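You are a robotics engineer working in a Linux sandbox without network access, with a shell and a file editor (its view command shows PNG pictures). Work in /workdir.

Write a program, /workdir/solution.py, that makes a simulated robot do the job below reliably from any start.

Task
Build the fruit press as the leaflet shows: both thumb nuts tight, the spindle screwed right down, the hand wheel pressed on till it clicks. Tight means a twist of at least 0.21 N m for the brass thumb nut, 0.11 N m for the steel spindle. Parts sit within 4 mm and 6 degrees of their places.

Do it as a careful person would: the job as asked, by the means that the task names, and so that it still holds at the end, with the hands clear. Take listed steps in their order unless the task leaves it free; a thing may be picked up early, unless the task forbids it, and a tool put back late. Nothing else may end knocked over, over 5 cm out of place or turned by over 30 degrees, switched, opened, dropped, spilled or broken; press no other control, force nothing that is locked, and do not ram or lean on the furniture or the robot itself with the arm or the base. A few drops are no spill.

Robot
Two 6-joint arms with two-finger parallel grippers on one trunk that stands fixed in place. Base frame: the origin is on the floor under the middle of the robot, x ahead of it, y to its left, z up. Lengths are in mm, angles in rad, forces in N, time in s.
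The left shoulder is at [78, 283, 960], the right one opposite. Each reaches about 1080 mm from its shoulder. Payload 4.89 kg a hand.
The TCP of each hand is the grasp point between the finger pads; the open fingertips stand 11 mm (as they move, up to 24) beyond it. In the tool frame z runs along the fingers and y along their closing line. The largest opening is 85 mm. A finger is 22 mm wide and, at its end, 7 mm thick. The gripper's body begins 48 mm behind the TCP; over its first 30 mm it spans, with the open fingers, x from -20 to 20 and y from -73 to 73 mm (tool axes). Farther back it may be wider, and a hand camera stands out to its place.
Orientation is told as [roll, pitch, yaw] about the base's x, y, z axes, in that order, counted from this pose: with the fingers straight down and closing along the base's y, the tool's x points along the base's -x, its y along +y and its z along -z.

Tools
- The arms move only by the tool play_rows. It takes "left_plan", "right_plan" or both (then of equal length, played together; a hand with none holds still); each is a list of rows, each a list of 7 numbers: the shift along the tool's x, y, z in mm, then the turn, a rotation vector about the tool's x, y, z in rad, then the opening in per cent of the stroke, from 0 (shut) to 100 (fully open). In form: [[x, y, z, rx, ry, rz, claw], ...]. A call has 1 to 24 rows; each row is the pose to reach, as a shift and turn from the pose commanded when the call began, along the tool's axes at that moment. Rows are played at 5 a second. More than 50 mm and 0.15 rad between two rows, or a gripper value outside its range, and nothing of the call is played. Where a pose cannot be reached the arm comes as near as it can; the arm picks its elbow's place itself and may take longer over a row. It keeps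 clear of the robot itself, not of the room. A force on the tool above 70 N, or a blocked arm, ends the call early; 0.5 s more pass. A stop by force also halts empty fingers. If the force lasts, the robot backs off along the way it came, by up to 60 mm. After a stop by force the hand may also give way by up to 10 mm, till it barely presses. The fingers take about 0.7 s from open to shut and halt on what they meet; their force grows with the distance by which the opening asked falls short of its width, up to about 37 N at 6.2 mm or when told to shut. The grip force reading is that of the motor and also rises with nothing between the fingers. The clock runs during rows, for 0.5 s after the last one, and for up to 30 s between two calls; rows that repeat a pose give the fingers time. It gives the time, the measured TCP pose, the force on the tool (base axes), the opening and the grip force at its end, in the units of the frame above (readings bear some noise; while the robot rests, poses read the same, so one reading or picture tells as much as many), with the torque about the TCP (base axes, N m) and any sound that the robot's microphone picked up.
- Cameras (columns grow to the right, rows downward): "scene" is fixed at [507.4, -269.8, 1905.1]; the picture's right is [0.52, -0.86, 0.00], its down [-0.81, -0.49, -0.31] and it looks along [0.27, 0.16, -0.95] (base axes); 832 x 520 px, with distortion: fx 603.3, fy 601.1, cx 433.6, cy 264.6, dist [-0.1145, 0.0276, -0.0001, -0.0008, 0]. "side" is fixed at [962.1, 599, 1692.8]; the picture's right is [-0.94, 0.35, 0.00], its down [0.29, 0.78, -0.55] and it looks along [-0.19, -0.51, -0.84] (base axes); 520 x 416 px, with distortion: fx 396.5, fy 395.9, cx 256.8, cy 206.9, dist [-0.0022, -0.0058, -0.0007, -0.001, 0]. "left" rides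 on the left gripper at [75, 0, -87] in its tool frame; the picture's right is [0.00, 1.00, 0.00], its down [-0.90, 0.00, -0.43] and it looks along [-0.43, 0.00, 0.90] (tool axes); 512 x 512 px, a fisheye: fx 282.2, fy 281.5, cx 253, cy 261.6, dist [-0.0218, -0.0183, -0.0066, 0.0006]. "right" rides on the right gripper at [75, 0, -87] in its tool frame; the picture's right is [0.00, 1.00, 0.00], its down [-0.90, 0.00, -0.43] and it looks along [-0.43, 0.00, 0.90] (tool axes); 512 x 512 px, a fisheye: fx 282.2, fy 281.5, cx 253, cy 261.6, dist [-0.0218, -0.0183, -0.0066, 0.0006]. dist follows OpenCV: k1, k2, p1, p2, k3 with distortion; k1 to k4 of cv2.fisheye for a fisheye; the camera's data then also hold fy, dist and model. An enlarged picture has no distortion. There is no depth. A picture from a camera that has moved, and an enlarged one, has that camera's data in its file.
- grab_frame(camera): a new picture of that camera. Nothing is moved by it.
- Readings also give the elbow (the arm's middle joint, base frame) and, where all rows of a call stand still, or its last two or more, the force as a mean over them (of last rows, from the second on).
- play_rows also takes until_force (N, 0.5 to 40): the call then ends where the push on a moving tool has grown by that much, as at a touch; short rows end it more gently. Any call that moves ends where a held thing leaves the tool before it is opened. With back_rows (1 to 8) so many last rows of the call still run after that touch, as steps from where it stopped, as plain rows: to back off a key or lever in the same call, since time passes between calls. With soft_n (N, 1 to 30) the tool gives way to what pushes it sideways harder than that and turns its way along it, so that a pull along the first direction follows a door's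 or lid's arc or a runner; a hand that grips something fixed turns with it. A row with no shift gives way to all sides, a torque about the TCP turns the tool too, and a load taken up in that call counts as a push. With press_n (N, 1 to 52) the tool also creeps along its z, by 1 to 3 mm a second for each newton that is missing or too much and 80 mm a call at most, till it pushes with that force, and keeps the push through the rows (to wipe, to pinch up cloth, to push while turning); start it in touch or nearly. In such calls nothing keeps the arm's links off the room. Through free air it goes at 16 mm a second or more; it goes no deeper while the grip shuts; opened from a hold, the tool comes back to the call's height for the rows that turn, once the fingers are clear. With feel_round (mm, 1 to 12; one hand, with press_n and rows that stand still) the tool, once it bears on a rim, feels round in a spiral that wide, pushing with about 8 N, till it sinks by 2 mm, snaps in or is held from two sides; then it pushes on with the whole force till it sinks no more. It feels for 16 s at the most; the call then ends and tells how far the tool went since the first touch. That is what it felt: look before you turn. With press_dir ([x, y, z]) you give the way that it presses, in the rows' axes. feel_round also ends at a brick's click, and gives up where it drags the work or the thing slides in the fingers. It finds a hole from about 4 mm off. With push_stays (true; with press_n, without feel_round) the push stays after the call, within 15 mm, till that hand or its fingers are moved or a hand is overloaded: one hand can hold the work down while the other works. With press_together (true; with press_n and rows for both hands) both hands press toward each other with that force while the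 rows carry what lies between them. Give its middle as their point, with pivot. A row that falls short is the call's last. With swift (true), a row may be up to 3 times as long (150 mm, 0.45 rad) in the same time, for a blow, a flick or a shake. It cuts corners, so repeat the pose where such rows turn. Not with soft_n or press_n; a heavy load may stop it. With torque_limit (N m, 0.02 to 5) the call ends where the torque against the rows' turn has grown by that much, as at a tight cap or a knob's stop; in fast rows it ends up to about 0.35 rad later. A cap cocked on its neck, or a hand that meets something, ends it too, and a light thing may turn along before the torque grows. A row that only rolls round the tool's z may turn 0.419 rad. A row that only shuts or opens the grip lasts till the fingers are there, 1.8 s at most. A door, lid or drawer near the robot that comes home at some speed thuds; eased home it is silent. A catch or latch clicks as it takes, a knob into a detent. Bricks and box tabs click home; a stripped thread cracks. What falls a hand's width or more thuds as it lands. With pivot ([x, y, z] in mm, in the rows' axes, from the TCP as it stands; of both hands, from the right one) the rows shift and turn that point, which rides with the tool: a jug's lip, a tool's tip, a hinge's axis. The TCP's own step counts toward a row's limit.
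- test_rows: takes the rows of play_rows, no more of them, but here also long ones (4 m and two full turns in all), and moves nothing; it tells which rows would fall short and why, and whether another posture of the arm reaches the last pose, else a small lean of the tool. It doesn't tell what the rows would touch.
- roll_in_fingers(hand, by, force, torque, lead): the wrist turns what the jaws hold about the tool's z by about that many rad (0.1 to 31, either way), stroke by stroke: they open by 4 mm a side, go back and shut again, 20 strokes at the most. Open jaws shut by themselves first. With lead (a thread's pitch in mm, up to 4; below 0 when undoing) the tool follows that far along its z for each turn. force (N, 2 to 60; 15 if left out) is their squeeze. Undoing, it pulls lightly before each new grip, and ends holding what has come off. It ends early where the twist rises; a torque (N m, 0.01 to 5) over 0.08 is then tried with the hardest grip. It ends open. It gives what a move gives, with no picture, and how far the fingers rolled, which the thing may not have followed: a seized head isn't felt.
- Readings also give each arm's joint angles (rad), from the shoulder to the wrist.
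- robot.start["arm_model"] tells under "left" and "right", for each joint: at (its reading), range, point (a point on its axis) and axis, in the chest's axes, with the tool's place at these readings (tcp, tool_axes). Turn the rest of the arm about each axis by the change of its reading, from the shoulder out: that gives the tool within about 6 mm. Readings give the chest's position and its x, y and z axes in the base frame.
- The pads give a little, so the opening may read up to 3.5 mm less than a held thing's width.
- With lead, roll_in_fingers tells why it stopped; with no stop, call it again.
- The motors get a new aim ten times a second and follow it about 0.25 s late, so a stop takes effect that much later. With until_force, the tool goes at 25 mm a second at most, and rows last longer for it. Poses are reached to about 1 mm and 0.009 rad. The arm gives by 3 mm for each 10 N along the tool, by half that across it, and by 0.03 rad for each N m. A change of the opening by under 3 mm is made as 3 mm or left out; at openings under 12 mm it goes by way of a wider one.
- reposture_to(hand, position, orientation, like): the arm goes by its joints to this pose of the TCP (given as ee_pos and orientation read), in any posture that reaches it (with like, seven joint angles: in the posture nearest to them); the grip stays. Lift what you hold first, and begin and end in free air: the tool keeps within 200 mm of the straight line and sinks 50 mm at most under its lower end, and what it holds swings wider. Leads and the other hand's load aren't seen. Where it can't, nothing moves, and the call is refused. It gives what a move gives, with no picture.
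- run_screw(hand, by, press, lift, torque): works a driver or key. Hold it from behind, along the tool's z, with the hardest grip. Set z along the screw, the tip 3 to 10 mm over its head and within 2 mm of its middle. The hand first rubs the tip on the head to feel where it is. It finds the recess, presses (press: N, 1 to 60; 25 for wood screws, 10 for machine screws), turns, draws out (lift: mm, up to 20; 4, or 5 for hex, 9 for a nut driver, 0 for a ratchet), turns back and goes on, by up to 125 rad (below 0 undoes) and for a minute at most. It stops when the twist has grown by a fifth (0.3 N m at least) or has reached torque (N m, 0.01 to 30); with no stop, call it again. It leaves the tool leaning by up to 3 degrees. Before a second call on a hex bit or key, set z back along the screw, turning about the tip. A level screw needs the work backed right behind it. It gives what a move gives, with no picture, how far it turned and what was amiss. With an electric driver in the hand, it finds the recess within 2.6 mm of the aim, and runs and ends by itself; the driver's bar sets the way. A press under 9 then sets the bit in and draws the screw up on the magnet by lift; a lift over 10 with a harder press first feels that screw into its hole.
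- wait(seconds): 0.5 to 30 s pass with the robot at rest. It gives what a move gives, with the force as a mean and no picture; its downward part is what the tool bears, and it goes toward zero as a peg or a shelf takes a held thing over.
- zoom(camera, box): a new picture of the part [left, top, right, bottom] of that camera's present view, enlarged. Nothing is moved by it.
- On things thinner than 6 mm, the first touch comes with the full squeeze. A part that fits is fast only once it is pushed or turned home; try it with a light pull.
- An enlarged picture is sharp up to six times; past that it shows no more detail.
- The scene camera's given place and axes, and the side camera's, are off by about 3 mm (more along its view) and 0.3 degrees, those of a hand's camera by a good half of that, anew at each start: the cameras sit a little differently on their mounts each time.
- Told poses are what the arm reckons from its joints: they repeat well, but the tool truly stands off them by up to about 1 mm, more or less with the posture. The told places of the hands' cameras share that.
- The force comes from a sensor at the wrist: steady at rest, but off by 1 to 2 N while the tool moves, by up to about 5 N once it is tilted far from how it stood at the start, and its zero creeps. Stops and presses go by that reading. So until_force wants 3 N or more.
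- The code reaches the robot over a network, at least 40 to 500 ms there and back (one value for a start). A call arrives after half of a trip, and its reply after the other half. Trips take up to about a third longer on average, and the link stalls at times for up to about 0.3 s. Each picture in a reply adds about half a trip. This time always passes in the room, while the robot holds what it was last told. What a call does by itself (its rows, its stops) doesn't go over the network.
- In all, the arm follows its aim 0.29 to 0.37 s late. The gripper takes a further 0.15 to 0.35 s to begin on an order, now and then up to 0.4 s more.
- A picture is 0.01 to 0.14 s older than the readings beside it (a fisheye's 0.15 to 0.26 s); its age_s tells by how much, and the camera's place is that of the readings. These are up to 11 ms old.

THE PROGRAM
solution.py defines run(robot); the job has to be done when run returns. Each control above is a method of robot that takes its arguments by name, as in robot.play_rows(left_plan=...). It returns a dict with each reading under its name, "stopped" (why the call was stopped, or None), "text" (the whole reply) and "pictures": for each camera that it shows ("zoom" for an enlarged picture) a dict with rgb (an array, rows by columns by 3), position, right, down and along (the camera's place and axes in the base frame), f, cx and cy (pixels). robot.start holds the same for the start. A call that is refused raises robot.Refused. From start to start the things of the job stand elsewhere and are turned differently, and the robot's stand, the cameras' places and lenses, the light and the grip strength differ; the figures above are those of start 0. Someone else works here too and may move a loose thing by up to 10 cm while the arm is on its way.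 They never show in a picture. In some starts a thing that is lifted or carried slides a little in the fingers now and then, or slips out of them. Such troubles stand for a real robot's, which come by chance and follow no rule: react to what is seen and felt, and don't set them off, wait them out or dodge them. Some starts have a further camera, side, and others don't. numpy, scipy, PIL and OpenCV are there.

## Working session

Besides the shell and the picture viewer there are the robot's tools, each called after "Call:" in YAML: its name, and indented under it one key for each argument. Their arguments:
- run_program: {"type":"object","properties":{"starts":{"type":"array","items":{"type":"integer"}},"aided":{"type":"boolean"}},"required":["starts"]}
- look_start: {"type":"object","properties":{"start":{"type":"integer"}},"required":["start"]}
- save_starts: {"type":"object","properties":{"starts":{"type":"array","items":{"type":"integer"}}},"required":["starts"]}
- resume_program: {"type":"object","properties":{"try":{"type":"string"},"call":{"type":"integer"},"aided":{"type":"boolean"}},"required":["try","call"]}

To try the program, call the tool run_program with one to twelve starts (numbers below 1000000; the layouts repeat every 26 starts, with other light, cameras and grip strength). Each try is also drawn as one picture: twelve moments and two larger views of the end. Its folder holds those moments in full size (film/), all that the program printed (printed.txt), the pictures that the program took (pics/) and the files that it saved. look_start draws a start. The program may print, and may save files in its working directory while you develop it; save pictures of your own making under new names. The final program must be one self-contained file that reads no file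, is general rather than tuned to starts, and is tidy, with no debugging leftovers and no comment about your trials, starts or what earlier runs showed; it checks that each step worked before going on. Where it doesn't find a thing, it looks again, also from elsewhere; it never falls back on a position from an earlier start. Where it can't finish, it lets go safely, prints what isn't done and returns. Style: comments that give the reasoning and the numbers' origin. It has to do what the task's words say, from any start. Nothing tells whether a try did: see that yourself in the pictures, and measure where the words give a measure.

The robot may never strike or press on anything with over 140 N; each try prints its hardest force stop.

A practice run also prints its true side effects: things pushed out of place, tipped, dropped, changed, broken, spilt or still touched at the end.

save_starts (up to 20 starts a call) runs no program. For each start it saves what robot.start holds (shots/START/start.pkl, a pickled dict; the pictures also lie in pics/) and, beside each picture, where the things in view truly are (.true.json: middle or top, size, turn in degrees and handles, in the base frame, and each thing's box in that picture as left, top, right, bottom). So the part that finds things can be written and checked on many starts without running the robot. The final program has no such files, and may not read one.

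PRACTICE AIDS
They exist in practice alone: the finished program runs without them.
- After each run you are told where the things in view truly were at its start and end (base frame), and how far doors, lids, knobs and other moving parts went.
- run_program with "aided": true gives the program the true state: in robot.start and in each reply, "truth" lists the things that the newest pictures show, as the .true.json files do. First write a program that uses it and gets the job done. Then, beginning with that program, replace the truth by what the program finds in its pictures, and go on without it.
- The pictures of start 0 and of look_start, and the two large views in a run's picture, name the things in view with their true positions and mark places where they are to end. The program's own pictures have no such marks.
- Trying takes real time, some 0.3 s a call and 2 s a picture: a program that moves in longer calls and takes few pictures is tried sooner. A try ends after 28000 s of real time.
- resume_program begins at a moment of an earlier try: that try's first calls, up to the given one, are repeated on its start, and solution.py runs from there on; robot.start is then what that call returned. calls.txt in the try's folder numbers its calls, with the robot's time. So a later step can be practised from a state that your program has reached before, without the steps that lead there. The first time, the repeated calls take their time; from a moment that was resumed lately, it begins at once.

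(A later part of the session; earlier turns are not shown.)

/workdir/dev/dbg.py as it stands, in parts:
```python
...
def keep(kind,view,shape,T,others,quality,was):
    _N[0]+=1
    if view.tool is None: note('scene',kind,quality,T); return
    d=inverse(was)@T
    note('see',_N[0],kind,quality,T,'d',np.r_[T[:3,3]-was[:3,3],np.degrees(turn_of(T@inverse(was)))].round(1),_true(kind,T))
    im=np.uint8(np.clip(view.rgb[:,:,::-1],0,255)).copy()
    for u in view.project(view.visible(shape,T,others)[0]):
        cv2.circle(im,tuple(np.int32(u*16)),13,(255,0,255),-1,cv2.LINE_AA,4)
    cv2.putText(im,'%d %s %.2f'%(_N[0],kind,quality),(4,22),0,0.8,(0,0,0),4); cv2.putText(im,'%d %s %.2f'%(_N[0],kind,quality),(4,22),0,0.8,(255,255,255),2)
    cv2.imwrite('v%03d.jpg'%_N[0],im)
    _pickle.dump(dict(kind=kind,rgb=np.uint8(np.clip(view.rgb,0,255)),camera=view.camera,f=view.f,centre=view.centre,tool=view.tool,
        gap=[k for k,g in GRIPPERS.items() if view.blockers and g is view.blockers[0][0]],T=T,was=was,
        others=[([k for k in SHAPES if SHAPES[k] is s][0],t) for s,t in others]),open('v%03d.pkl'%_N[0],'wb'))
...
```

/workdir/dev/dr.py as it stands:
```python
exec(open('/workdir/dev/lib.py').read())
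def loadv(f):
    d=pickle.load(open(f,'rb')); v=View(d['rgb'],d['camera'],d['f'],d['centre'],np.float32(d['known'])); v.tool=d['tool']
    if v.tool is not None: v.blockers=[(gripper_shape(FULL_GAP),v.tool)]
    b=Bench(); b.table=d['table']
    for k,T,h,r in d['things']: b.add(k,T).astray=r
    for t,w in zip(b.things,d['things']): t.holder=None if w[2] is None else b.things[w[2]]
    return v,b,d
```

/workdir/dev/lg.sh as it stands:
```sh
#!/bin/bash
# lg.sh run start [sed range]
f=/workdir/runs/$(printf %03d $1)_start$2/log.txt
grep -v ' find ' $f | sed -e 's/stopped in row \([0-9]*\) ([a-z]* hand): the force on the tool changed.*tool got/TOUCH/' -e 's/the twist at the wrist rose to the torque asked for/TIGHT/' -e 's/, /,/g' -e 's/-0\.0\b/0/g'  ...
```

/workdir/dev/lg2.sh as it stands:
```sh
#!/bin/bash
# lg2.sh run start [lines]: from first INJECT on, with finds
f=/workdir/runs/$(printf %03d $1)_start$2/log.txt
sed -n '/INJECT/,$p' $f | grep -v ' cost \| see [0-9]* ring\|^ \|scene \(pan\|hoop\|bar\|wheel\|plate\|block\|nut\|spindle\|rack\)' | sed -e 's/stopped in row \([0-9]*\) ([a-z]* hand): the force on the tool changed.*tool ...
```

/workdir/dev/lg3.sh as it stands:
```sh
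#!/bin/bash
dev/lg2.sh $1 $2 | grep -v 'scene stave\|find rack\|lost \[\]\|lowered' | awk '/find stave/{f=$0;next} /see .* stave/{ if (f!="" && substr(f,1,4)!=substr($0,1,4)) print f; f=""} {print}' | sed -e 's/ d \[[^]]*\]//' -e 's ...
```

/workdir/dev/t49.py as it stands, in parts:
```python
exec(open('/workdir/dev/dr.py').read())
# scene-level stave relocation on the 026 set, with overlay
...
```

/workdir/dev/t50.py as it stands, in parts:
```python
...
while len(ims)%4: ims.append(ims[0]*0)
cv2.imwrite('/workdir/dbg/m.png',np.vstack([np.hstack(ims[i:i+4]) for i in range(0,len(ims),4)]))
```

Call:
run_program:
  starts: [142,143,144,145,146,147,148,149,159,162,163,164]
  aided: true

```text
start 142: the program ran to its end; ended at 1600 s after 502 calls; force stops 0; side effects: none; picture: runs/028_start142/film.png
truly, at the start (base frame, mm): green press pan middle [854.0, -14.0, 839.0], turned -88.0 degrees; slotted basket ring middle [892.0, -215.0, 748.0], turned -81.0 degrees; oak stave middle [779.0, 298.0, 795.0], turned -8.0 degrees; oak stave middle [773.0, 256.0, 795.0], turned -8.0 degrees; oak stave middle [767.0, 215.0, 795.0], turned -8.0 degrees; oak stave middle [761.0, 173.0, 795.0], turned -8.0 degrees; oak stave middle [882.0, 278.0, 795.0], turned 33.0 degrees; oak stave middle [905.0, 243.0, 795.0], turned 33.0 degrees; oak stave middle [928.0, 208.0, 795.0], turned 33.0 degrees; oak stave middle [951.0, 173.0, 795.0], turned 33.0 degrees; steel top hoop middle [903.0, -486.0, 747.0], turned 95.0 degrees; press plate middle [760.0, -197.0, 792.0], turned -92.0 degrees; green cross bar middle [673.0, 222.0, 750.0], turned -83.0 degrees; brass thumb nut middle [670.0, -318.0, 747.0], turned -13.0 degrees; brass thumb nut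 middle [679.0, -264.0, 747.0], turned 44.0 degrees; steel spindle middle [766.0, -299.0, 779.0], turned -87.0 degrees
truly, at the end (base frame, mm): green press pan middle [741.0, -13.0, 839.0], turned -86.0 degrees; slotted basket ring middle [752.0, -13.0, 784.0], turned 4.0 degrees; oak stave middle [749.0, 38.0, 826.0], turned 4.0 degrees; oak stave middle [715.0, 20.0, 826.0], turned 50.0 degrees; oak stave middle [703.0, -17.0, 826.0], turned -86.0 degrees; oak stave middle [720.0, -50.0, 826.0], turned -41.0 degrees; oak stave middle [785.0, 25.0, 826.0], turned -41.0 degrees; oak stave middle [803.0, -9.0, 826.0], turned -85.0 degrees; oak stave middle [791.0, -45.0, 826.0], turned -130.0 degrees; oak stave middle [757.0, -62.0, 826.0], turned 4.0 degrees; steel top hoop middle [753.0, -13.0, 870.0], turned 144.0 degrees; press plate middle [753.0, -12.0, 834.0], turned -143.0 degrees; green cross bar middle [752.0, -13.0, 915.0], turned -86.0 degrees; brass thumb nut middle [746.0, 72.0, 930.0], turned -24.0 degrees; brass thumb nut middle [758.0, -97.0, 930.0], turned 8.0 degrees; steel spindle middle [752.0, -13.0, 921.0], turned -66.0 degrees
Taking stock: the left arm was stopped on its way: stopped in row 6 (left hand): the held thing left the tool; the commanded pose is now the measured one.
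Taking stock: the plate slipped out of the fingers.
Taking stock: the nut slipped out of the fingers.
Taking stock: the nut slipped out of the fingers.

start 143: the program ran to its end; ended at 1806 s after 588 calls; force stops 0; side effects: none; picture: runs/028_start143/film.png
truly, at the start (base frame, mm): green press pan middle [794.0, 43.0, 839.0], turned -90.0 degrees; slotted basket ring middle [863.0, -176.0, 748.0], turned -71.0 degrees; oak stave middle [748.0, 348.0, 795.0], turned 4.0 degrees; oak stave middle [751.0, 307.0, 795.0], turned 4.0 degrees; oak stave middle [754.0, 265.0, 795.0], turned 4.0 degrees; oak stave middle [758.0, 223.0, 795.0], turned 4.0 degrees; oak stave middle [840.0, 321.0, 795.0], turned 7.0 degrees; oak stave middle [845.0, 279.0, 795.0], turned 7.0 degrees; oak stave middle [850.0, 237.0, 795.0], turned 7.0 degrees; oak stave middle [855.0, 196.0, 795.0], turned 7.0 degrees; steel top hoop middle [872.0, -352.0, 747.0], turned -111.0 degrees; press plate middle [638.0, -164.0, 792.0], turned 173.0 degrees; green cross bar middle [655.0, 277.0, 750.0], turned -81.0 degrees; brass thumb nut middle [719.0, -150.0, 747.0], turned -10.0 degrees; brass thumb nut middle [633.0, -78.0, 747.0], turned 54.0 degrees; steel spindle middle [726.0, -243.0, 779.0], turned -95.0 degrees
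truly, at the end (base frame, mm): green press pan middle [740.0, 30.0, 839.0], turned -92.0 degrees; slotted basket ring middle [751.0, 29.0, 784.0], turned -1.0 degrees; oak stave middle [701.0, 30.0, 826.0], turned -91.0 degrees; oak stave middle [716.0, 66.0, 826.0], turned 44.0 degrees; oak stave middle [753.0, 80.0, 826.0], turned -1.0 degrees; oak stave middle [787.0, 64.0, 826.0], turned -46.0 degrees; oak stave middle [716.0, -5.0, 826.0], turned -46.0 degrees; oak stave middle [801.0, 28.0, 826.0], turned -91.0 degrees; oak stave middle [786.0, -7.0, 826.0], turned -137.0 degrees; oak stave middle [750.0, -21.0, 826.0], turned -1.0 degrees; steel top hoop middle [750.0, 30.0, 870.0], turned -68.0 degrees; press plate middle [752.0, 29.0, 834.0], turned -177.0 degrees; green cross bar middle [751.0, 29.0, 915.0], turned -92.0 degrees; brass thumb nut middle [748.0, -56.0, 930.0], turned -15.0 degrees; brass thumb nut middle [753.0, 114.0, 930.0], turned -28.0 degrees; steel spindle middle [751.0, 29.0, 921.0], turned -69.0 degrees
Taking stock: the stave slipped out of the fingers.
Taking stock: the stave slipped out of the fingers.
Taking stock: the stave does not lie where it seemed to.
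Taking stock: the stave does not lie where it seemed to.
Taking stock: the plate slipped out of the fingers.
Taking stock: the nut slipped out of the fingers.
Taking stock: the nut slipped out of the fingers.

start 144: the program ran to its end; ended at 305 s after 131 calls; force stops 0; side effects: none; picture: runs/028_start144/film.png
truly, at the start (base frame, mm): green press pan middle [856.0, 2.0, 839.0], turned -93.0 degrees; slotted basket ring middle [900.0, -210.0, 748.0], turned -80.0 degrees; oak stave middle [815.0, 283.0, 795.0], turned 0.0 degrees; oak stave middle [815.0, 241.0, 795.0], turned 0.0 degrees; oak stave middle [815.0, 199.0, 795.0], turned 0.0 degrees; oak stave middle [815.0, 157.0, 795.0], turned 0.0 degrees; oak stave middle [906.0, 293.0, 795.0], turned -7.0 degrees; oak stave middle [901.0, 251.0, 795.0], turned -7.0 degrees; oak stave middle [896.0, 210.0, 795.0], turned -7.0 degrees; oak stave middle [891.0, 168.0, 795.0], turned -7.0 degrees; steel top hoop middle [876.0, -402.0, 747.0], turned 100.0 degrees; press plate middle [773.0, -189.0, 792.0], turned -86.0 degrees; green cross bar middle [717.0, 294.0, 750.0], turned 98.0 degrees; brass thumb nut middle [688.0, -166.0, 747.0], turned 71.0 degrees; brass thumb nut middle [698.0, -68.0, 747.0], turned -99.0 degrees; steel spindle middle [706.0, -321.0, 753.0], turned -175.0 degrees
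truly, at the end (base frame, mm): green press pan middle [856.0, 2.0, 839.0], turned -93.0 degrees; slotted basket ring middle [900.0, -210.0, 748.0], turned -80.0 degrees; oak stave middle [815.0, 283.0, 795.0], turned 0.0 degrees; oak stave middle [815.0, 241.0, 795.0], turned 0.0 degrees; oak stave middle [815.0, 199.0, 795.0], turned 0.0 degrees; oak stave middle [815.0, 157.0, 795.0], turned 0.0 degrees; oak stave middle [906.0, 293.0, 795.0], turned -7.0 degrees; oak stave middle [901.0, 251.0, 795.0], turned -7.0 degrees; oak stave middle [896.0, 210.0, 795.0], turned -7.0 degrees; oak stave middle [891.0, 168.0, 795.0], turned -7.0 degrees; steel top hoop middle [876.0, -402.0, 747.0], turned 100.0 degrees; press plate middle [773.0, -189.0, 792.0], turned -86.0 degrees; green cross bar middle [717.0, 294.0, 750.0], turned 98.0 degrees; brass thumb nut middle [688.0, -166.0, 747.0], turned 71.0 degrees; brass thumb nut middle [768.0, 61.0, 747.0], turned 44.0 degrees; steel spindle middle [706.0, -321.0, 753.0], turned -175.0 degrees
Taking stock: the left arm was stopped on its way: stopped in row 6 (left hand): the held thing left the tool; the commanded pose is now the measured one.
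Taking stock: the nut does not show where it should be.
Taking stock: no hand can get at the nut.
Taking stock: no hand can get at the nut.
Taking stock: no hand can get at the nut.
Taking stock: no hand can get at the nut.
Taking stock: no hand can get at the nut.
Not finished: no hand can get at the nut. Still to fit: ring, stave, stave, stave, stave, stave, stave, stave, stave, hoop, plate, bar, nut, nut, spindle, wheel.

start 145: the program ran to its end; ended at 1182 s after 428 calls; force stops 0; side effects: none; picture: runs/028_start145/film.png
truly, at the start (base frame, mm): green press pan middle [1064.0, 63.0, 839.0], turned 92.0 degrees; slotted basket ring middle [964.0, -204.0, 748.0], turned -87.0 degrees; oak stave middle [744.0, 206.0, 795.0], turned -1.0 degrees; oak stave middle [743.0, 164.0, 795.0], turned -1.0 degrees; oak stave middle [743.0, 122.0, 795.0], turned -1.0 degrees; oak stave middle [742.0, 80.0, 795.0], turned -1.0 degrees; oak stave middle [950.0, 357.0, 795.0], turned -7.0 degrees; oak stave middle [945.0, 315.0, 795.0], turned -7.0 degrees; oak stave middle [940.0, 273.0, 795.0], turned -7.0 degrees; oak stave middle [935.0, 232.0, 795.0], turned -7.0 degrees; steel top hoop middle [928.0, -348.0, 747.0], turned -179.0 degrees; press plate middle [817.0, -54.0, 792.0], turned -102.0 degrees; green cross bar middle [907.0, 67.0, 750.0], turned 87.0 degrees; brass thumb nut middle [719.0, -306.0, 747.0], turned -30.0 degrees; brass thumb nut middle [725.0, -154.0, 747.0], turned 130.0 degrees; steel spindle middle [808.0, -164.0, 753.0], turned -108.0 degrees
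truly, at the end (base frame, mm): green press pan middle [828.0, -53.0, 839.0], turned 94.0 degrees; slotted basket ring middle [818.0, -53.0, 784.0], turned -86.0 degrees; oak stave middle [821.0, -103.0, 826.0], turned 3.0 degrees; oak stave middle [855.0, -86.0, 826.0], turned 49.0 degrees; oak stave middle [868.0, -51.0, 826.0], turned 93.0 degrees; oak stave middle [851.0, -16.0, 826.0], turned -41.0 degrees; oak stave middle [815.0, -4.0, 826.0], turned -176.0 degrees; oak stave middle [780.0, -21.0, 826.0], turned 49.0 degrees; oak stave middle [768.0, -56.0, 826.0], turned -86.0 degrees; oak stave middle [784.0, -91.0, 826.0], turned -41.0 degrees; steel top hoop middle [818.0, -54.0, 870.0], turned -145.0 degrees; press plate middle [964.0, -523.0, 765.0], turned -107.0 degrees; green cross bar middle [841.0, 220.0, 750.0], turned -90.0 degrees; brass thumb nut middle [719.0, -306.0, 747.0], turned -30.0 degrees; brass thumb nut middle [725.0, -154.0, 747.0], turned 130.0 degrees; steel spindle middle [826.0, -235.0, 779.0], turned 159.0 degrees
Taking stock: the spindle does not show where it should be.
Taking stock: the plate slipped out of the fingers.
Taking stock: no hand can get at the plate.
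Taking stock: no hand can get at the plate.
Taking stock: no hand can get at the plate.
Taking stock: no hand can get at the plate.
Taking stock: no hand can get at the plate.
Taking stock: no hand can get at the plate.
Not finished: no hand can get at the plate. Still to fit: plate, bar, nut, nut, spindle, wheel.

start 146: the program ran to its end; ended at 1799 s after 657 calls; force stops 0; side effects: none; picture: runs/028_start146/film.png
truly, at the start (base frame, mm): green press pan middle [806.0, 50.0, 839.0], turned 175.0 degrees; slotted basket ring middle [874.0, -197.0, 748.0], turned 175.0 degrees; oak stave middle [731.0, 365.0, 795.0], turned -3.0 degrees; oak stave middle [729.0, 323.0, 795.0], turned -3.0 degrees; oak stave middle [727.0, 281.0, 795.0], turned -3.0 degrees; oak stave middle [725.0, 239.0, 795.0], turned -3.0 degrees; oak stave middle [811.0, 359.0, 795.0], turned 10.0 degrees; oak stave middle [818.0, 318.0, 795.0], turned 10.0 degrees; oak stave middle [825.0, 277.0, 795.0], turned 10.0 degrees; oak stave middle [832.0, 235.0, 795.0], turned 10.0 degrees; steel top hoop middle [840.0, -366.0, 747.0], turned -148.0 degrees; press plate middle [722.0, -139.0, 792.0], turned -79.0 degrees; green cross bar middle [934.0, 306.0, 750.0], turned -77.0 degrees; brass thumb nut middle [633.0, -67.0, 747.0], turned 128.0 degrees; brass thumb nut middle [652.0, 40.0, 747.0], turned -13.0 degrees; steel spindle middle [672.0, -236.0, 779.0], turned -68.0 degrees
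truly, at the end (base frame, mm): green press pan middle [753.0, -48.0, 839.0], turned 174.0 degrees; slotted basket ring middle [752.0, -59.0, 784.0], turned 173.0 degrees; oak stave middle [802.0, -65.0, 826.0], turned -97.0 degrees; oak stave middle [791.0, -29.0, 826.0], turned -52.0 degrees; oak stave middle [758.0, -9.0, 826.0], turned -7.0 degrees; oak stave middle [722.0, -20.0, 826.0], turned 38.0 degrees; oak stave middle [783.0, -99.0, 826.0], turned 38.0 degrees; oak stave middle [746.0, -109.0, 826.0], turned -7.0 degrees; oak stave middle [713.0, -90.0, 826.0], turned -52.0 degrees; oak stave middle [702.0, -53.0, 826.0], turned 84.0 degrees; steel top hoop middle [752.0, -59.0, 870.0], turned -110.0 degrees; press plate middle [751.0, -59.0, 834.0], turned -116.0 degrees; green cross bar middle [753.0, -59.0, 915.0], turned -6.0 degrees; brass thumb nut middle [836.0, -68.0, 930.0], turned 85.0 degrees; brass thumb nut middle [667.0, -50.0, 930.0], turned 129.0 degrees; steel spindle middle [753.0, -59.0, 921.0], turned -46.0 degrees
Taking stock: the left arm was stopped on its way: stopped in row 3 (left hand): the held thing left the tool; the commanded pose is now the measured one.
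Taking stock: the stave slipped out of the fingers.
Taking stock: the plate slipped out of the fingers.
Taking stock: the nut slipped out of the fingers.
Taking stock: the right arm was stopped on its way: stopped in row 5 (right hand): the held thing left the tool; the commanded pose is now the measured one.
Taking stock: the nut slipped out of the fingers.
Taking stock: the right arm was stopped on its way: stopped in row 6 (right hand): the held thing left the tool; the commanded pose is now the measured one.

start 147: the program ran to its end; ended at 1354 s after 539 calls; force stops 0; side effects: none; picture: runs/028_start147/film.png
truly, at the start (base frame, mm): green press pan middle [845.0, -45.0, 839.0], turned -94.0 degrees; slotted basket ring middle [912.0, -261.0, 748.0], turned 12.0 degrees; oak stave middle [792.0, 248.0, 795.0], turned -1.0 degrees; oak stave middle [791.0, 206.0, 795.0], turned -1.0 degrees; oak stave middle [791.0, 164.0, 795.0], turned -1.0 degrees; oak stave middle [790.0, 122.0, 795.0], turned -1.0 degrees; oak stave middle [882.0, 276.0, 795.0], turned 4.0 degrees; oak stave middle [884.0, 234.0, 795.0], turned 4.0 degrees; oak stave middle [887.0, 192.0, 795.0], turned 4.0 degrees; oak stave middle [889.0, 150.0, 795.0], turned 4.0 degrees; steel top hoop middle [919.0, -498.0, 747.0], turned -61.0 degrees; press plate middle [769.0, -251.0, 792.0], turned -92.0 degrees; green cross bar middle [714.0, 212.0, 750.0], turned 85.0 degrees; brass thumb nut middle [680.0, -156.0, 747.0], turned 166.0 degrees; brass thumb nut middle [682.0, -59.0, 747.0], turned -47.0 degrees; steel spindle middle [703.0, -354.0, 779.0], turned -85.0 degrees
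truly, at the end (base frame, mm): green press pan middle [776.0, -44.0, 839.0], turned -92.0 degrees; slotted basket ring middle [787.0, -44.0, 784.0], turned 88.0 degrees; oak stave middle [789.0, 5.0, 826.0], turned -2.0 degrees; oak stave middle [740.0, 162.0, 744.0], turned -5.0 degrees; oak stave middle [737.0, -42.0, 826.0], turned 88.0 degrees; oak stave middle [753.0, -8.0, 826.0], turned 43.0 degrees; oak stave middle [823.0, -11.0, 826.0], turned -47.0 degrees; oak stave middle [837.0, -46.0, 826.0], turned -92.0 degrees; oak stave middle [821.0, -81.0, 826.0], turned 43.0 degrees; oak stave middle [785.0, -94.0, 826.0], turned -2.0 degrees; steel top hoop middle [919.0, -498.0, 747.0], turned -61.0 degrees; press plate middle [769.0, -251.0, 792.0], turned -92.0 degrees; green cross bar middle [714.0, 212.0, 750.0], turned 85.0 degrees; brass thumb nut middle [680.0, -156.0, 747.0], turned 166.0 degrees; brass thumb nut middle [672.0, 61.0, 747.0], turned -47.0 degrees; steel spindle middle [703.0, -354.0, 779.0], turned -85.0 degrees
Taking stock: the stave slipped out of the fingers.
Taking stock: no hand can get at the stave.
Taking stock: no hand can get at the stave.
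Taking stock: the stave sits 0.7 mm off its place.
Taking stock: no hand can get at the stave.
Taking stock: no hand can get at the stave.
Taking stock: no hand can get at the stave.
Taking stock: no hand can get at the stave.
Taking stock: no hand can get at the stave.
Taking stock: no hand can get at the stave.
Taking stock: no hand can get at the stave.
Not finished: no hand can get at the stave. Still to fit: stave, hoop, plate, bar, nut, nut, spindle, wheel.

start 148: the program ran to its end; ended at 895 s after 344 calls; force stops 0; side effects: none; picture: runs/028_start148/film.png
truly, at the start (base frame, mm): green press pan middle [827.0, -39.0, 839.0], turned -94.0 degrees; slotted basket ring middle [834.0, -288.0, 748.0], turned -83.0 degrees; oak stave middle [768.0, 260.0, 795.0], turned 1.0 degrees; oak stave middle [769.0, 218.0, 795.0], turned 1.0 degrees; oak stave middle [770.0, 176.0, 795.0], turned 1.0 degrees; oak stave middle [771.0, 134.0, 795.0], turned 1.0 degrees; oak stave middle [889.0, 254.0, 795.0], turned 10.0 degrees; oak stave middle [897.0, 212.0, 795.0], turned 10.0 degrees; oak stave middle [905.0, 171.0, 795.0], turned 10.0 degrees; oak stave middle [912.0, 130.0, 795.0], turned 10.0 degrees; steel top hoop middle [800.0, -510.0, 747.0], turned -1.0 degrees; press plate middle [705.0, -210.0, 792.0], turned -90.0 degrees; green cross bar middle [715.0, 342.0, 750.0], turned -179.0 degrees; brass thumb nut middle [607.0, -161.0, 747.0], turned 150.0 degrees; brass thumb nut middle [661.0, 46.0, 747.0], turned -5.0 degrees; steel spindle middle [722.0, -305.0, 779.0], turned -94.0 degrees
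truly, at the end (base frame, mm): green press pan middle [793.0, -54.0, 839.0], turned -97.0 degrees; slotted basket ring middle [804.0, -56.0, 784.0], turned -8.0 degrees; oak stave middle [801.0, 64.0, 744.0], turned -82.0 degrees; oak stave middle [755.0, -49.0, 826.0], turned -98.0 degrees; oak stave middle [811.0, -7.0, 826.0], turned -8.0 degrees; oak stave middle [835.0, -95.0, 826.0], turned 37.0 degrees; oak stave middle [774.0, -16.0, 826.0], turned 38.0 degrees; oak stave middle [844.0, -26.0, 826.0], turned -53.0 degrees; oak stave middle [854.0, -62.0, 826.0], turned -97.0 degrees; oak stave middle [798.0, -105.0, 826.0], turned -8.0 degrees; steel top hoop middle [800.0, -510.0, 747.0], turned -1.0 degrees; press plate middle [705.0, -210.0, 792.0], turned -90.0 degrees; green cross bar middle [715.0, 342.0, 750.0], turned -179.0 degrees; brass thumb nut middle [607.0, -161.0, 747.0], turned 150.0 degrees; brass thumb nut middle [661.0, 46.0, 747.0], turned -5.0 degrees; steel spindle middle [722.0, -305.0, 779.0], turned -94.0 degrees
Taking stock: the right arm was stopped on its way: stopped in row 5 (right hand): the held thing left the tool; the commanded pose is now the measured one.
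Taking stock: the left arm was stopped on its way: stopped in row 7 (left hand): the held thing left the tool; the commanded pose is now the measured one.
Taking stock: the fingers shut to 0 mm on the stave.
Taking stock: the fingers shut to 0 mm on the stave.
Taking stock: the fingers shut to 0 mm on the stave.
Taking stock: the stave stops 14 mm short of its place.
Taking stock: the stave stops 14 mm short of its place.
Taking stock: the left arm was stopped on its way: stopped in row 10 (left hand): the held thing left the tool; the commanded pose is now the measured one.
Not finished: no hand can get at the stave. Still to fit: stave, hoop, plate, bar, nut, nut, spindle, wheel.

start 149: the program ran to its end; ended at 1252 s after 464 calls; force stops 0; side effects: none; picture: runs/028_start149/film.png
truly, at the start (base frame, mm): green press pan middle [777.0, -105.0, 839.0], turned -93.0 degrees; slotted basket ring middle [854.0, -312.0, 748.0], turned -157.0 degrees; oak stave middle [745.0, 203.0, 795.0], turned 2.0 degrees; oak stave middle [746.0, 161.0, 795.0], turned 2.0 degrees; oak stave middle [747.0, 119.0, 795.0], turned 2.0 degrees; oak stave middle [749.0, 77.0, 795.0], turned 2.0 degrees; oak stave middle [879.0, 205.0, 795.0], turned 24.0 degrees; oak stave middle [896.0, 167.0, 795.0], turned 24.0 degrees; oak stave middle [913.0, 128.0, 795.0], turned 24.0 degrees; oak stave middle [930.0, 90.0, 795.0], turned 24.0 degrees; steel top hoop middle [897.0, -485.0, 747.0], turned 179.0 degrees; press plate middle [706.0, -278.0, 792.0], turned -90.0 degrees; green cross bar middle [665.0, 150.0, 750.0], turned -99.0 degrees; brass thumb nut middle [621.0, -429.0, 747.0], turned 161.0 degrees; brass thumb nut middle [657.0, -368.0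, 747.0], turned -49.0 degrees; steel spindle middle [756.0, -447.0, 753.0], turned -84.0 degrees
truly, at the end (base frame, mm): green press pan middle [777.0, -105.0, 839.0], turned -93.0 degrees; slotted basket ring middle [788.0, -105.0, 784.0], turned -92.0 degrees; oak stave middle [754.0, -69.0, 826.0], turned 43.0 degrees; oak stave middle [790.0, -55.0, 826.0], turned -2.0 degrees; oak stave middle [703.0, 24.0, 744.0], turned -153.0 degrees; oak stave middle [822.0, -142.0, 826.0], turned 43.0 degrees; oak stave middle [825.0, -71.0, 826.0], turned -47.0 degrees; oak stave middle [804.0, 81.0, 768.0], turned 2.0 degrees; oak stave middle [838.0, -107.0, 826.0], turned -92.0 degrees; oak stave middle [787.0, -155.0, 826.0], turned -2.0 degrees; steel top hoop middle [897.0, -485.0, 747.0], turned 179.0 degrees; press plate middle [706.0, -278.0, 792.0], turned -90.0 degrees; green cross bar middle [665.0, 150.0, 750.0], turned -99.0 degrees; brass thumb nut middle [621.0, -429.0, 747.0], turned 161.0 degrees; brass thumb nut middle [657.0, -368.0, 747.0], turned -49.0 degrees; steel spindle middle [756.0, -447.0, 753.0], turned -84.0 degrees
Taking stock: the stave slipped out of the fingers.
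Taking stock: the stave does not lie where it seemed to.
Taking stock: the stave slipped out of the fingers.
Taking stock: no hand can get at the stave.
Taking stock: no hand can get at the stave.
Taking stock: the stave does not lie where it seemed to.
Taking stock: the stave does not show where it should be.
Taking stock: no hand can get at the stave.
Taking stock: no hand can get at the stave.
Taking stock: the stave does not lie where it seemed to.
Taking stock: no hand can get at the stave.
Not finished: the stave does not lie where it seemed to. Still to fit: stave, stave, hoop, plate, bar, nut, nut, spindle, wheel.

start 159: the program ran to its end; ended at 828 s after 539 calls; force stops 0; side effects: press nut on the floor; picture: runs/028_start159/film.png
truly, at the start (base frame, mm): green press pan middle [784.0, -10.0, 839.0], turned -90.0 degrees; slotted basket ring middle [845.0, -259.0, 748.0], turned -96.0 degrees; oak stave middle [753.0, 320.0, 795.0], turned 1.0 degrees; oak stave middle [753.0, 278.0, 795.0], turned 1.0 degrees; oak stave middle [754.0, 236.0, 795.0], turned 1.0 degrees; oak stave middle [754.0, 194.0, 795.0], turned 1.0 degrees; oak stave middle [912.0, 301.0, 795.0], turned 15.0 degrees; oak stave middle [923.0, 261.0, 795.0], turned 15.0 degrees; oak stave middle [934.0, 220.0, 795.0], turned 15.0 degrees; oak stave middle [945.0, 180.0, 795.0], turned 15.0 degrees; steel top hoop middle [872.0, -460.0, 747.0], turned -92.0 degrees; press plate middle [624.0, -218.0, 792.0], turned -178.0 degrees; green cross bar middle [647.0, 269.0, 750.0], turned -75.0 degrees; brass thumb nut middle [653.0, -347.0, 747.0], turned -37.0 degrees; brass thumb nut middle [622.0, -147.0, 747.0], turned -91.0 degrees; steel spindle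 middle [725.0, -178.0, 753.0], turned -111.0 degrees
truly, at the end (base frame, mm): green press pan middle [784.0, -10.0, 839.0], turned -90.0 degrees; slotted basket ring middle [795.0, -10.0, 784.0], turned -1.0 degrees; oak stave middle [760.0, -45.0, 826.0], turned -46.0 degrees; oak stave middle [746.0, -10.0, 826.0], turned -91.0 degrees; oak stave middle [761.0, 25.0, 826.0], turned 44.0 degrees; oak stave middle [796.0, 39.0, 826.0], turned -1.0 degrees; oak stave middle [832.0, 24.0, 826.0], turned -46.0 degrees; oak stave middle [845.0, -11.0, 826.0], turned -91.0 degrees; oak stave middle [831.0, -47.0, 826.0], turned 44.0 degrees; oak stave middle [795.0, -61.0, 826.0], turned -1.0 degrees; steel top hoop middle [796.0, -11.0, 870.0], turned -48.0 degrees; press plate middle [795.0, -11.0, 834.0], turned -43.0 degrees; green cross bar middle [795.0, -10.0, 915.0], turned 90.0 degrees; brass thumb nut middle [902.0, -1147.0, 15.0], turned -48.0 degrees; brass thumb nut middle [622.0, -147.0, 747.0], turned -91.0 degrees; steel spindle middle [725.0, -178.0, 753.0], turned -111.0 degrees
Taking stock: the plate slipped out of the fingers.
Taking stock: the nut slipped out of the fingers.
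Taking stock: not found again: nut.
Taking stock: not found again: nut.
Taking stock: the nut does not lie where it seemed to.
Taking stock: not found again: nut.
Taking stock: not found again: nut.
Taking stock: not found again: nut.
Not finished: not found again: nut. Still to fit: nut, nut, spindle, wheel.

start 162: the program ran to its end; ended at 1288 s after 401 calls; force stops 0; side effects: none; picture: runs/028_start162/film.png
truly, at the start (base frame, mm): green press pan middle [796.0, -140.0, 839.0], turned -88.0 degrees; slotted basket ring middle [877.0, -394.0, 748.0], turned -3.0 degrees; oak stave middle [759.0, 147.0, 795.0], turned 2.0 degrees; oak stave middle [761.0, 105.0, 795.0], turned 2.0 degrees; oak stave middle [762.0, 63.0, 795.0], turned 2.0 degrees; oak stave middle [764.0, 21.0, 795.0], turned 2.0 degrees; oak stave middle [873.0, 164.0, 795.0], turned 4.0 degrees; oak stave middle [875.0, 122.0, 795.0], turned 4.0 degrees; oak stave middle [878.0, 80.0, 795.0], turned 4.0 degrees; oak stave middle [881.0, 38.0, 795.0], turned 4.0 degrees; steel top hoop middle [848.0, -590.0, 747.0], turned -171.0 degrees; press plate middle [730.0, -320.0, 792.0], turned -65.0 degrees; green cross bar middle [686.0, 140.0, 750.0], turned 86.0 degrees; brass thumb nut middle [631.0, -413.0, 747.0], turned -102.0 degrees; brass thumb nut middle [638.0, -256.0, 747.0], turned 27.0 degrees; steel spindle middle [779.0, -471.0, 753.0], turned 168.0 degrees
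truly, at the end (base frame, mm): green press pan middle [796.0, -140.0, 839.0], turned -88.0 degrees; slotted basket ring middle [808.0, -139.0, 784.0], turned 93.0 degrees; oak stave middle [771.0, -106.0, 826.0], turned 48.0 degrees; oak stave middle [806.0, -89.0, 826.0], turned 3.0 degrees; oak stave middle [858.0, -136.0, 826.0], turned 93.0 degrees; oak stave middle [845.0, -173.0, 826.0], turned 48.0 degrees; oak stave middle [758.0, -142.0, 826.0], turned -87.0 degrees; oak stave middle [896.0, -20.0, 756.0], turned -8.0 degrees; oak stave middle [842.0, -103.0, 826.0], turned -42.0 degrees; oak stave middle [810.0, -189.0, 826.0], turned -177.0 degrees; steel top hoop middle [848.0, -590.0, 747.0], turned -171.0 degrees; press plate middle [730.0, -320.0, 792.0], turned -65.0 degrees; green cross bar middle [686.0, 140.0, 750.0], turned 86.0 degrees; brass thumb nut middle [631.0, -413.0, 747.0], turned -102.0 degrees; brass thumb nut middle [638.0, -256.0, 747.0], turned 27.0 degrees; steel spindle middle [779.0, -471.0, 753.0], turned 168.0 degrees
Taking stock: the stave slipped out of the fingers.
Taking stock: the fingers shut to 0 mm on the stave.
Taking stock: the stave slipped out of the fingers.
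Taking stock: the fingers shut to 0 mm on the stave.
Taking stock: no hand can get at the stave.
Taking stock: the stave does not lie where it seemed to.
Taking stock: no hand can get at the stave.
Taking stock: no hand can get at the stave.
Taking stock: no hand can get at the stave.
Taking stock: no hand can get at the stave.
Taking stock: no hand can get at the stave.
Taking stock: no hand can get at the stave.
Not finished: no hand can get at the stave. Still to fit: stave, hoop, plate, bar, nut, nut, spindle, wheel.

start 163: the program ran to its end; ended at 1607 s after 485 calls; force stops 0; side effects: none; picture: runs/028_start163/film.png
truly, at the start (base frame, mm): green press pan middle [805.0, -99.0, 839.0], turned -99.0 degrees; slotted basket ring middle [869.0, -304.0, 748.0], turned -175.0 degrees; oak stave middle [710.0, 186.0, 795.0], turned -27.0 degrees; oak stave middle [691.0, 148.0, 795.0], turned -27.0 degrees; oak stave middle [673.0, 111.0, 795.0], turned -27.0 degrees; oak stave middle [654.0, 73.0, 795.0], turned -27.0 degrees; oak stave middle [845.0, 188.0, 795.0], turned 0.0 degrees; oak stave middle [845.0, 146.0, 795.0], turned 0.0 degrees; oak stave middle [845.0, 104.0, 795.0], turned 0.0 degrees; oak stave middle [845.0, 62.0, 795.0], turned 0.0 degrees; steel top hoop middle [848.0, -592.0, 747.0], turned 32.0 degrees; press plate middle [724.0, -301.0, 792.0], turned -96.0 degrees; green cross bar middle [868.0, 285.0, 750.0], turned 25.0 degrees; brass thumb nut middle [633.0, -292.0, 747.0], turned 38.0 degrees; brass thumb nut middle [621.0, -218.0, 747.0], turned -178.0 degrees; steel spindle middle [833.0, -448.0, 753.0], turned -19.0 degrees
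truly, at the end (base frame, mm): green press pan middle [765.0, -98.0, 839.0], turned -98.0 degrees; slotted basket ring middle [776.0, -100.0, 784.0], turned -97.0 degrees; oak stave middle [783.0, -50.0, 826.0], turned -7.0 degrees; oak stave middle [745.0, -60.0, 826.0], turned 38.0 degrees; oak stave middle [727.0, -93.0, 826.0], turned -97.0 degrees; oak stave middle [737.0, -130.0, 826.0], turned -52.0 degrees; oak stave middle [771.0, -149.0, 826.0], turned -7.0 degrees; oak stave middle [816.0, -69.0, 826.0], turned -52.0 degrees; oak stave middle [807.0, -139.0, 826.0], turned -142.0 degrees; oak stave middle [826.0, -105.0, 826.0], turned -98.0 degrees; steel top hoop middle [775.0, -100.0, 870.0], turned 84.0 degrees; press plate middle [776.0, -99.0, 834.0], turned -154.0 degrees; green cross bar middle [776.0, -100.0, 915.0], turned -98.0 degrees; brass thumb nut middle [764.0, -184.0, 930.0], turned 45.0 degrees; brass thumb nut middle [788.0, -16.0, 930.0], turned -158.0 degrees; steel spindle middle [776.0, -100.0, 921.0], turned -6.0 degrees
Taking stock: the plate slipped out of the fingers.
Taking stock: the nut slipped out of the fingers.
Taking stock: the nut slipped out of the fingers.

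start 164: the program ran to its end; ended at 1218 s after 543 calls; force stops 0; side effects: none; picture: runs/028_start164/film.png
truly, at the start (base frame, mm): green press pan middle [830.0, -107.0, 839.0], turned -92.0 degrees; slotted basket ring middle [914.0, -329.0, 748.0], turned 81.0 degrees; oak stave middle [804.0, 207.0, 795.0], turned 6.0 degrees; oak stave middle [808.0, 165.0, 795.0], turned 6.0 degrees; oak stave middle [812.0, 123.0, 795.0], turned 6.0 degrees; oak stave middle [816.0, 81.0, 795.0], turned 6.0 degrees; oak stave middle [924.0, 184.0, 795.0], turned 21.0 degrees; oak stave middle [940.0, 145.0, 795.0], turned 21.0 degrees; oak stave middle [955.0, 106.0, 795.0], turned 21.0 degrees; oak stave middle [970.0, 67.0, 795.0], turned 21.0 degrees; steel top hoop middle [936.0, -572.0, 747.0], turned -121.0 degrees; press plate middle [693.0, -275.0, 792.0], turned -87.0 degrees; green cross bar middle [710.0, 191.0, 750.0], turned 81.0 degrees; brass thumb nut middle [673.0, -399.0, 747.0], turned 123.0 degrees; brass thumb nut middle [656.0, -82.0, 747.0], turned 86.0 degrees; steel spindle middle [777.0, -309.0, 753.0], turned 88.0 degrees
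truly, at the end (base frame, mm): green press pan middle [791.0, -134.0, 839.0], turned -90.0 degrees; slotted basket ring middle [802.0, -134.0, 784.0], turned 135.0 degrees; oak stave middle [767.0, -169.0, 826.0], turned -45.0 degrees; oak stave middle [752.0, -134.0, 826.0], turned -90.0 degrees; oak stave middle [838.0, -169.0, 826.0], turned 45.0 degrees; oak stave middle [802.0, -184.0, 826.0], turned 1.0 degrees; oak stave middle [767.0, -98.0, 826.0], turned 45.0 degrees; oak stave middle [837.0, -98.0, 826.0], turned -45.0 degrees; oak stave middle [852.0, -134.0, 826.0], turned -90.0 degrees; oak stave middle [802.0, -84.0, 826.0], turned 0.0 degrees; steel top hoop middle [802.0, -135.0, 870.0], turned -30.0 degrees; press plate middle [802.0, -134.0, 834.0], turned -140.0 degrees; green cross bar middle [801.0, -134.0, 915.0], turned 90.0 degrees; brass thumb nut middle [801.0, -219.0, 930.0], turned 95.0 degrees; brass thumb nut middle [700.0, -145.0, 747.0], turned -130.0 degrees; steel spindle middle [777.0, -309.0, 753.0], turned 88.0 degrees
Taking stock: the stave slipped out of the fingers.
Taking stock: the stave slipped out of the fingers.
Taking stock: the plate slipped out of the fingers.
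Taking stock: the nut slipped out of the fingers.
Taking stock: the nut slipped out of the fingers.
Taking stock: the nut does not show where it should be.
Taking stock: the nut does not lie where it seemed to.
Taking stock: the nut does not lie where it seemed to.
Taking stock: the nut does not lie where it seemed to.
Taking stock: the nut does not lie where it seemed to.
Taking stock: the nut does not lie where it seemed to.
Not finished: the nut does not lie where it seemed to. Still to fit: nut, spindle, wheel.
```

```bash
cd /workdir
dev/lg.sh 28 144 | cut -c1-170 | head -50
```

```text
#12 spindle in block 0.18
#15 see 1 pan 0.77 [866.8,2.4,740.5,0,0,-93.1] d [-11.5,-3.9,0.5,0,0,0.1] 
#15 PULL 81.47 ([[-105,0]],['nut'],'left',0)
#15 cost 0.43
#15 PLAN aside nut left 0.00 29 [690,132.7,740,0,0,-15]
#18 see 2 nut 0.84 [698.3,-66.9,740,0,0,-30] d [0.6,0,0,0,0,0] 
#21 gripped 28.50 [0.9,0.3,0.6]
#23 TROUBLE the left arm was stopped on its way: stopped in row 6 (left hand): the held thing left the tool; the commanded pose is now the measured one
#33 scene pan 0.74 [866.8,2.4,740,0,0,-93.2]
#33 scene rack 0.95 [898.7,232.7,740,0,0,172.9]
#33 scene rack 0.87 [815,222.4,740,0,0,0]
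#33 scene ring 0.77 [899.6,-208.8,740,0,0,10]
#33 scene hoop 0.72 [876.3,-400.5,740,0,0,0]
#33 scene bar 0.77 [716,295.1,740,0,0,98.1]
#33 scene wheel 0.92 [718,-430.9,740,0,0,0]
#33 scene plate 0.67 [772.9,-187.3,740,0,0,0]
#33 scene block 0.82 [774.8,-283.9,740,0,0,-0.3]
#33 scene nut 0.78 [687.1,-164.6,740,0,0,0]
#33 scene spindle 0.40 [699.2,-287.1,752.9,62.5,73.4,-62.5]
#33 scene nut 0.02 [697.6,-65.3,740,0,0,-30]
#33 scene nut 0.01 [690.9,132.2,740,0,0,-15]
#33 scene spindle 0.40 [699.2,-287.1,752.9,62.5,73.4,-62.5]
#33 scene spindle 0.10 [770.1,-277.2,746,0,0,-0.2]
#33 lost []
#36 see 18 pan 0.73 [866.8,2.5,740,0,0,-93.1] d [0.1,0.1,0,0,0,-0.1] 
#36 PULL 81.55 ([[-105,0]],['nut'],'left',0)
#41 see 19 nut 0.48 [738.1,-34.3,740,0,0,0] d [0.7,-2,0,0,0,0]  TILT180
#41 hub 0.71
#41 cost 6.28
#41 PLAN aside nut left -1.05 29 [670,105.7,754.6,-69.3,69.3,69.3]
#47 see 20 nut 0.15 [752.9,-21.5,754,166.3,68.9,0] d [13.3,11.8,0,0,0,0] ERR[-15,-82,0] TILT180
#47 TROUBLE the nut does not show where it should be
#56 scene pan 0.74 [866.8,2.4,740,0,0,-93.1]
#56 scene rack 0.95 [898.7,232.7,740,0,0,172.9]
#56 scene rack 0.87 [815,222.4,740,0,0,0]
#56 scene ring 0.76 [899.6,-208.8,740,0,0,10]
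#56 scene hoop 0.72 [876.3,-400.5,740,0,0,0]
#56 scene bar 0.78 [716,295.2,740,0,0,98.1]
#56 scene wheel 0.91 [718,-430.9,740,0,0,0]
#56 scene plate 0.68 [772.9,-187.3,740,0,0,0]
#56 scene block 0.82 [774.8,-283.9,740,0,0,-0.2]
#56 scene nut 0.78 [687.1,-164.6,740,0,0,0]
#56 scene spindle 0.43 [701.2,-289.8,744.1,56.9,61.2,-71.5]
#56 scene nut 0.03 [742.4,-34.5,754,166.3,68.9,0]
#56 scene nut 0.01 [689.4,132.9,740,0,0,-15]
#56 lost []
#59 see 34 pan 0.74 [866.7,2.5,740.1,0,0,-93.1] d [-0.2,0,0.1,0,0,0] 
#59 PULL 81.40 ([[-105,0]],['nut'],'left',0)
#61 see 35 nut 0.46 [765.8,63.6,740,0,0,0] d [-0.6,1.4,0,0,0,0] ERR[-2,3,0] TILT180
#61 hub 0.76
```

```bash
cd /workdir && cat > dev/t51.py <<'E'
exec(open('/workdir/dev/dr.py').read())
# t51 run start:closeN ... ('start' alone = last close)
ims=[]
for a in sys.argv[2:]:
    s,_,n=a.partition(':'); F=sorted(glob.glob(f'/workdir/runs/{int(sys.argv[1]):03d}_start{s}/close*.pkl'),key=lambda f:int(f.split('close')[1][:-4]))
    f=F[-1] if not n else [f for f in F if f.endswith(f'close{n}.pkl')][0]; n=int(f.split('close')[1][:-4])
    im=cv2.resize(cv2.imread(f.split('close')[0]+'v%03d.jpg'%n),(330,330),interpolation=cv2.INTER_AREA); cv2.putText(im,s,(4,322),0,0.7,(0,0,255),2); ims.append(im)
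while len(ims)%4: ims.append(ims[0]*0)
cv2.imwrite('/workdir/dbg/m.png',np.vstack([np.hstack(ims[i:i+4]) for i in range(0,len(ims),4)]))
E
python3 dev/t51.py 28 144 145 147 148 149 162 164 159
```

```text
(no output)
```

View /workdir/dbg/m.png

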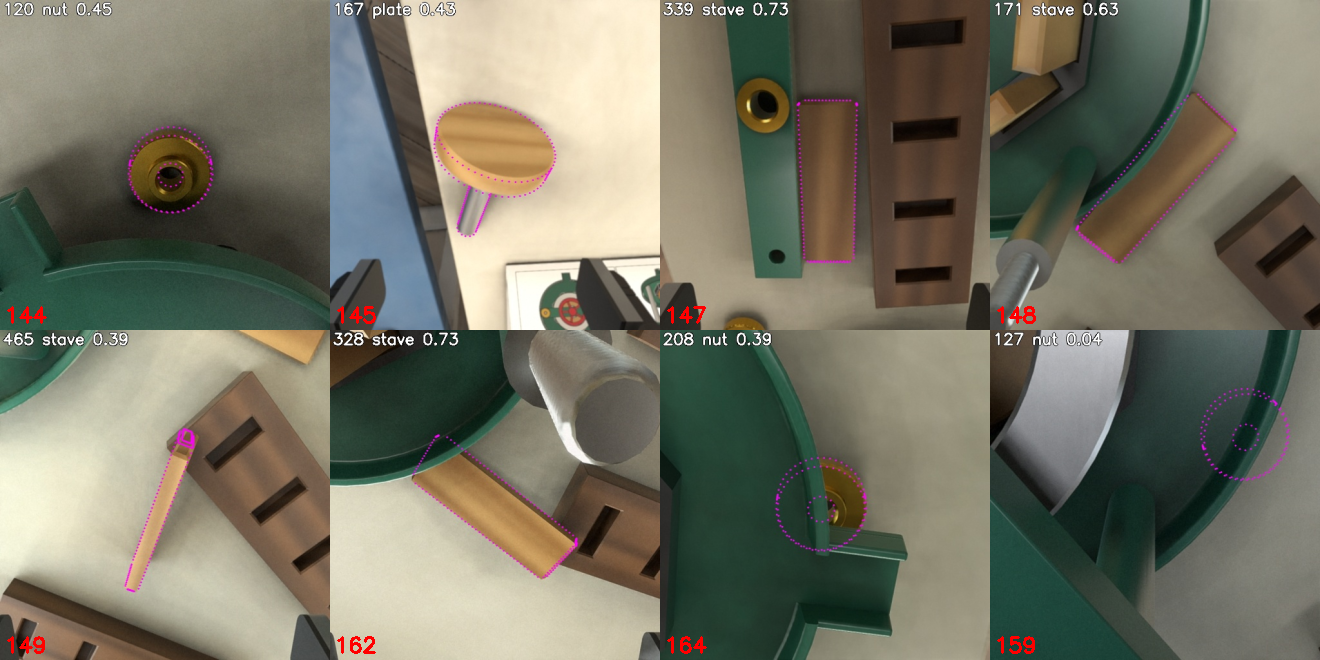

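```bash
cd /workdir && sed -i 's/ stave \/ \//stave\/stave\//' dev/lg3.sh; cat > dev/lg4.sh <<'E'
#!/bin/bash
# lg4.sh run start from to (call numbers)
f=/workdir/runs/$(printf %03d $1)_start$2/log.txt
awk -v a=$3 -v b=$4 '{n=substr($1,2)+0} n>=a && n<=b' $f | grep -v ' cost \| see [0-9]* ring\|^ \| scene \| find \|lost \[\]' | sed -e 's/stopped in row \([0-9]*\) ([a-z]* hand): the force on the tool changed.*tool got/TOUCH/' -e 's/, /,/g' -e 's/-0\.0\b/0/g' -e 's/\.0\b//g' -e 's/\([0-9][0-9]\)\.[0-9]\([],]\)/\1\2/g' -e 's/ d \[[^]]*\]//' -e 's/TROUBLE the/!!/' -e 's/; the commanded.*//' -e 's/ arm was stopped on its way: stopped in//' | cut -c1-130
E
chmod +x dev/lg4.sh; grep -n "INJECT\|TROUBLE" runs/028_start148/log.txt | cut -c1-80 | head -20; dev/lg4.sh 28 148 165 345 | head -70
```

```text
24:#38 TROUBLE the right arm was stopped on its way: stopped in row 5 (right han
112:#210 TROUBLE the left arm was stopped on its way: stopped in row 7 (left han
142:#231 TROUBLE the fingers shut to 0 mm on the stave
171:#251 TROUBLE the fingers shut to 0 mm on the stave
204:#277 TROUBLE the fingers shut to 0 mm on the stave
238:#311 TROUBLE the stave stops 14 mm short of its place
242:#321 TROUBLE the stave stops 14 mm short of its place
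243:#322 TROUBLE the left arm was stopped on its way: stopped in row 10 (left ha
328:#342 TROUBLE no hand can get at the stave
#165 lowered None 0.11 [-0.6,0,4.1] 8.00
#169 see 43 stave 0.88 [811,-6.7,779,0.1,-0.1,-7.5] 
#169 PLAN stave left 0.00 8
#171 see 44 stave 0.72 [890,253,748,0,0,10] 
#174 gripped 8.00 [0.3,-0.1,1.5]
#178 see 45 stave 0.95 [774,-16,807,-0.2,-0.1,37] 
#181 lowered None 0.24 [-0.5,0.6,4.3] 8.00
#185 see 47 stave 0.82 [774,-15,779,-0.1,0.2,37] 
#185 PLAN stave left 0.00 8
#187 see 48 stave 0.74 [769,217,748,0.1,0,1.3] 
#190 gripped 8.00 [0.2,-0.1,1]
#195 see 49 stave 0.91 [756,-48,807,0.5,0.4,-97] 
#198 lowered None 0.19 [-0.1,0.7,5.3] 8.00
#202 see 51 stave 0.68 [755,-48,779,-0.1,0.2,-97] 
#202 PLAN stave left 0.00 8
#205 see 52 stave 0.75 [768,259,748,0,0,1.3] 
#208 gripped 8.00 [-0.3,-0.4,0.9]
#210 !! left row 7 (left hand): the held thing left the tool
#225 see 73 stave 0.81 [856,240,744,-60,-46,71]  TILT110
#225 PLAN stave left -0.79 30
#228 see 74 stave 0.80 [856,241,744,48,-61,-83]  TILT110
#231 gripped 0.00 [-0.7,-0.4,1.5]
#231 !! fingers shut to 0 mm on the stave
#246 see 95 stave 0.82 [858,238,744,-62,-45,69]  TILT109
#246 PLAN stave left -1.05 30
#248 see 96 stave 0.80 [858,238,744,47,-64,-85]  TILT109
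#251 gripped 0.00 [0.1,0.7,1.5]
#251 !! fingers shut to 0 mm on the stave
#266 see 117 stave 0.49 [862,231,746,41,-73,-91]  TILT106
#268 see 118 stave 0.61 [863,229,743,-69,-45,56] ERR[-1,-3,-5] TILT106
#271 see 119 stave 0.63 [862,231,746,41,-75,-90]  TILT106
#271 PLAN stave left 0.79 30
#274 see 120 stave 0.72 [862,231,746,-69,-38,61]  TILT106
#277 gripped 0.00 [0.3,0,1.5]
#277 !! fingers shut to 0 mm on the stave
#293 see 141 stave 0.56 [859,214,746,38,-86,-104]  TILT104
#295 see 142 stave 0.82 [859,214,746,-74,-31,47]  TILT104
#295 PLAN stave left -0.79 30
#298 see 143 stave 0.44 [861,212,746,35,-85,-100] ERR[3,-2,-2] TILT104
#301 gripped 30.40 [1.1,0,1.1]
#306 see 144 stave 0.53 [765,-85,812,-0.8,-2.3,128]  TILT178
#309 lowered TOUCH 13.90 [-2.6,-1,-0.5] 30.40
#311 !! stave stops 14 mm short of its place
#316 see 146 stave 0.52 [770,134,775,-0.5,-0.1,1.5] ERR[2,0,3] TILT180
#317 see 147 rack 0.77 [769,198,740,0,0,1.3] 
#319 lowered TOUCH 13.60 [4.7,0.3,1.6] 30.00
#321 !! stave stops 14 mm short of its place
#322 !! left row 10 (left hand): the held thing left the tool
#337 see 169 stave 0.58 [754,57,744,65,75,75]  TILT90
#339 see 170 stave 0.61 [754,57,744,65,75,75]  TILT90
#342 see 171 stave 0.63 [754,57,744,65,75,75]  TILT90
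#342 TROUBLE no hand can get at the stave
#342 Traceback (most recent call last):
```

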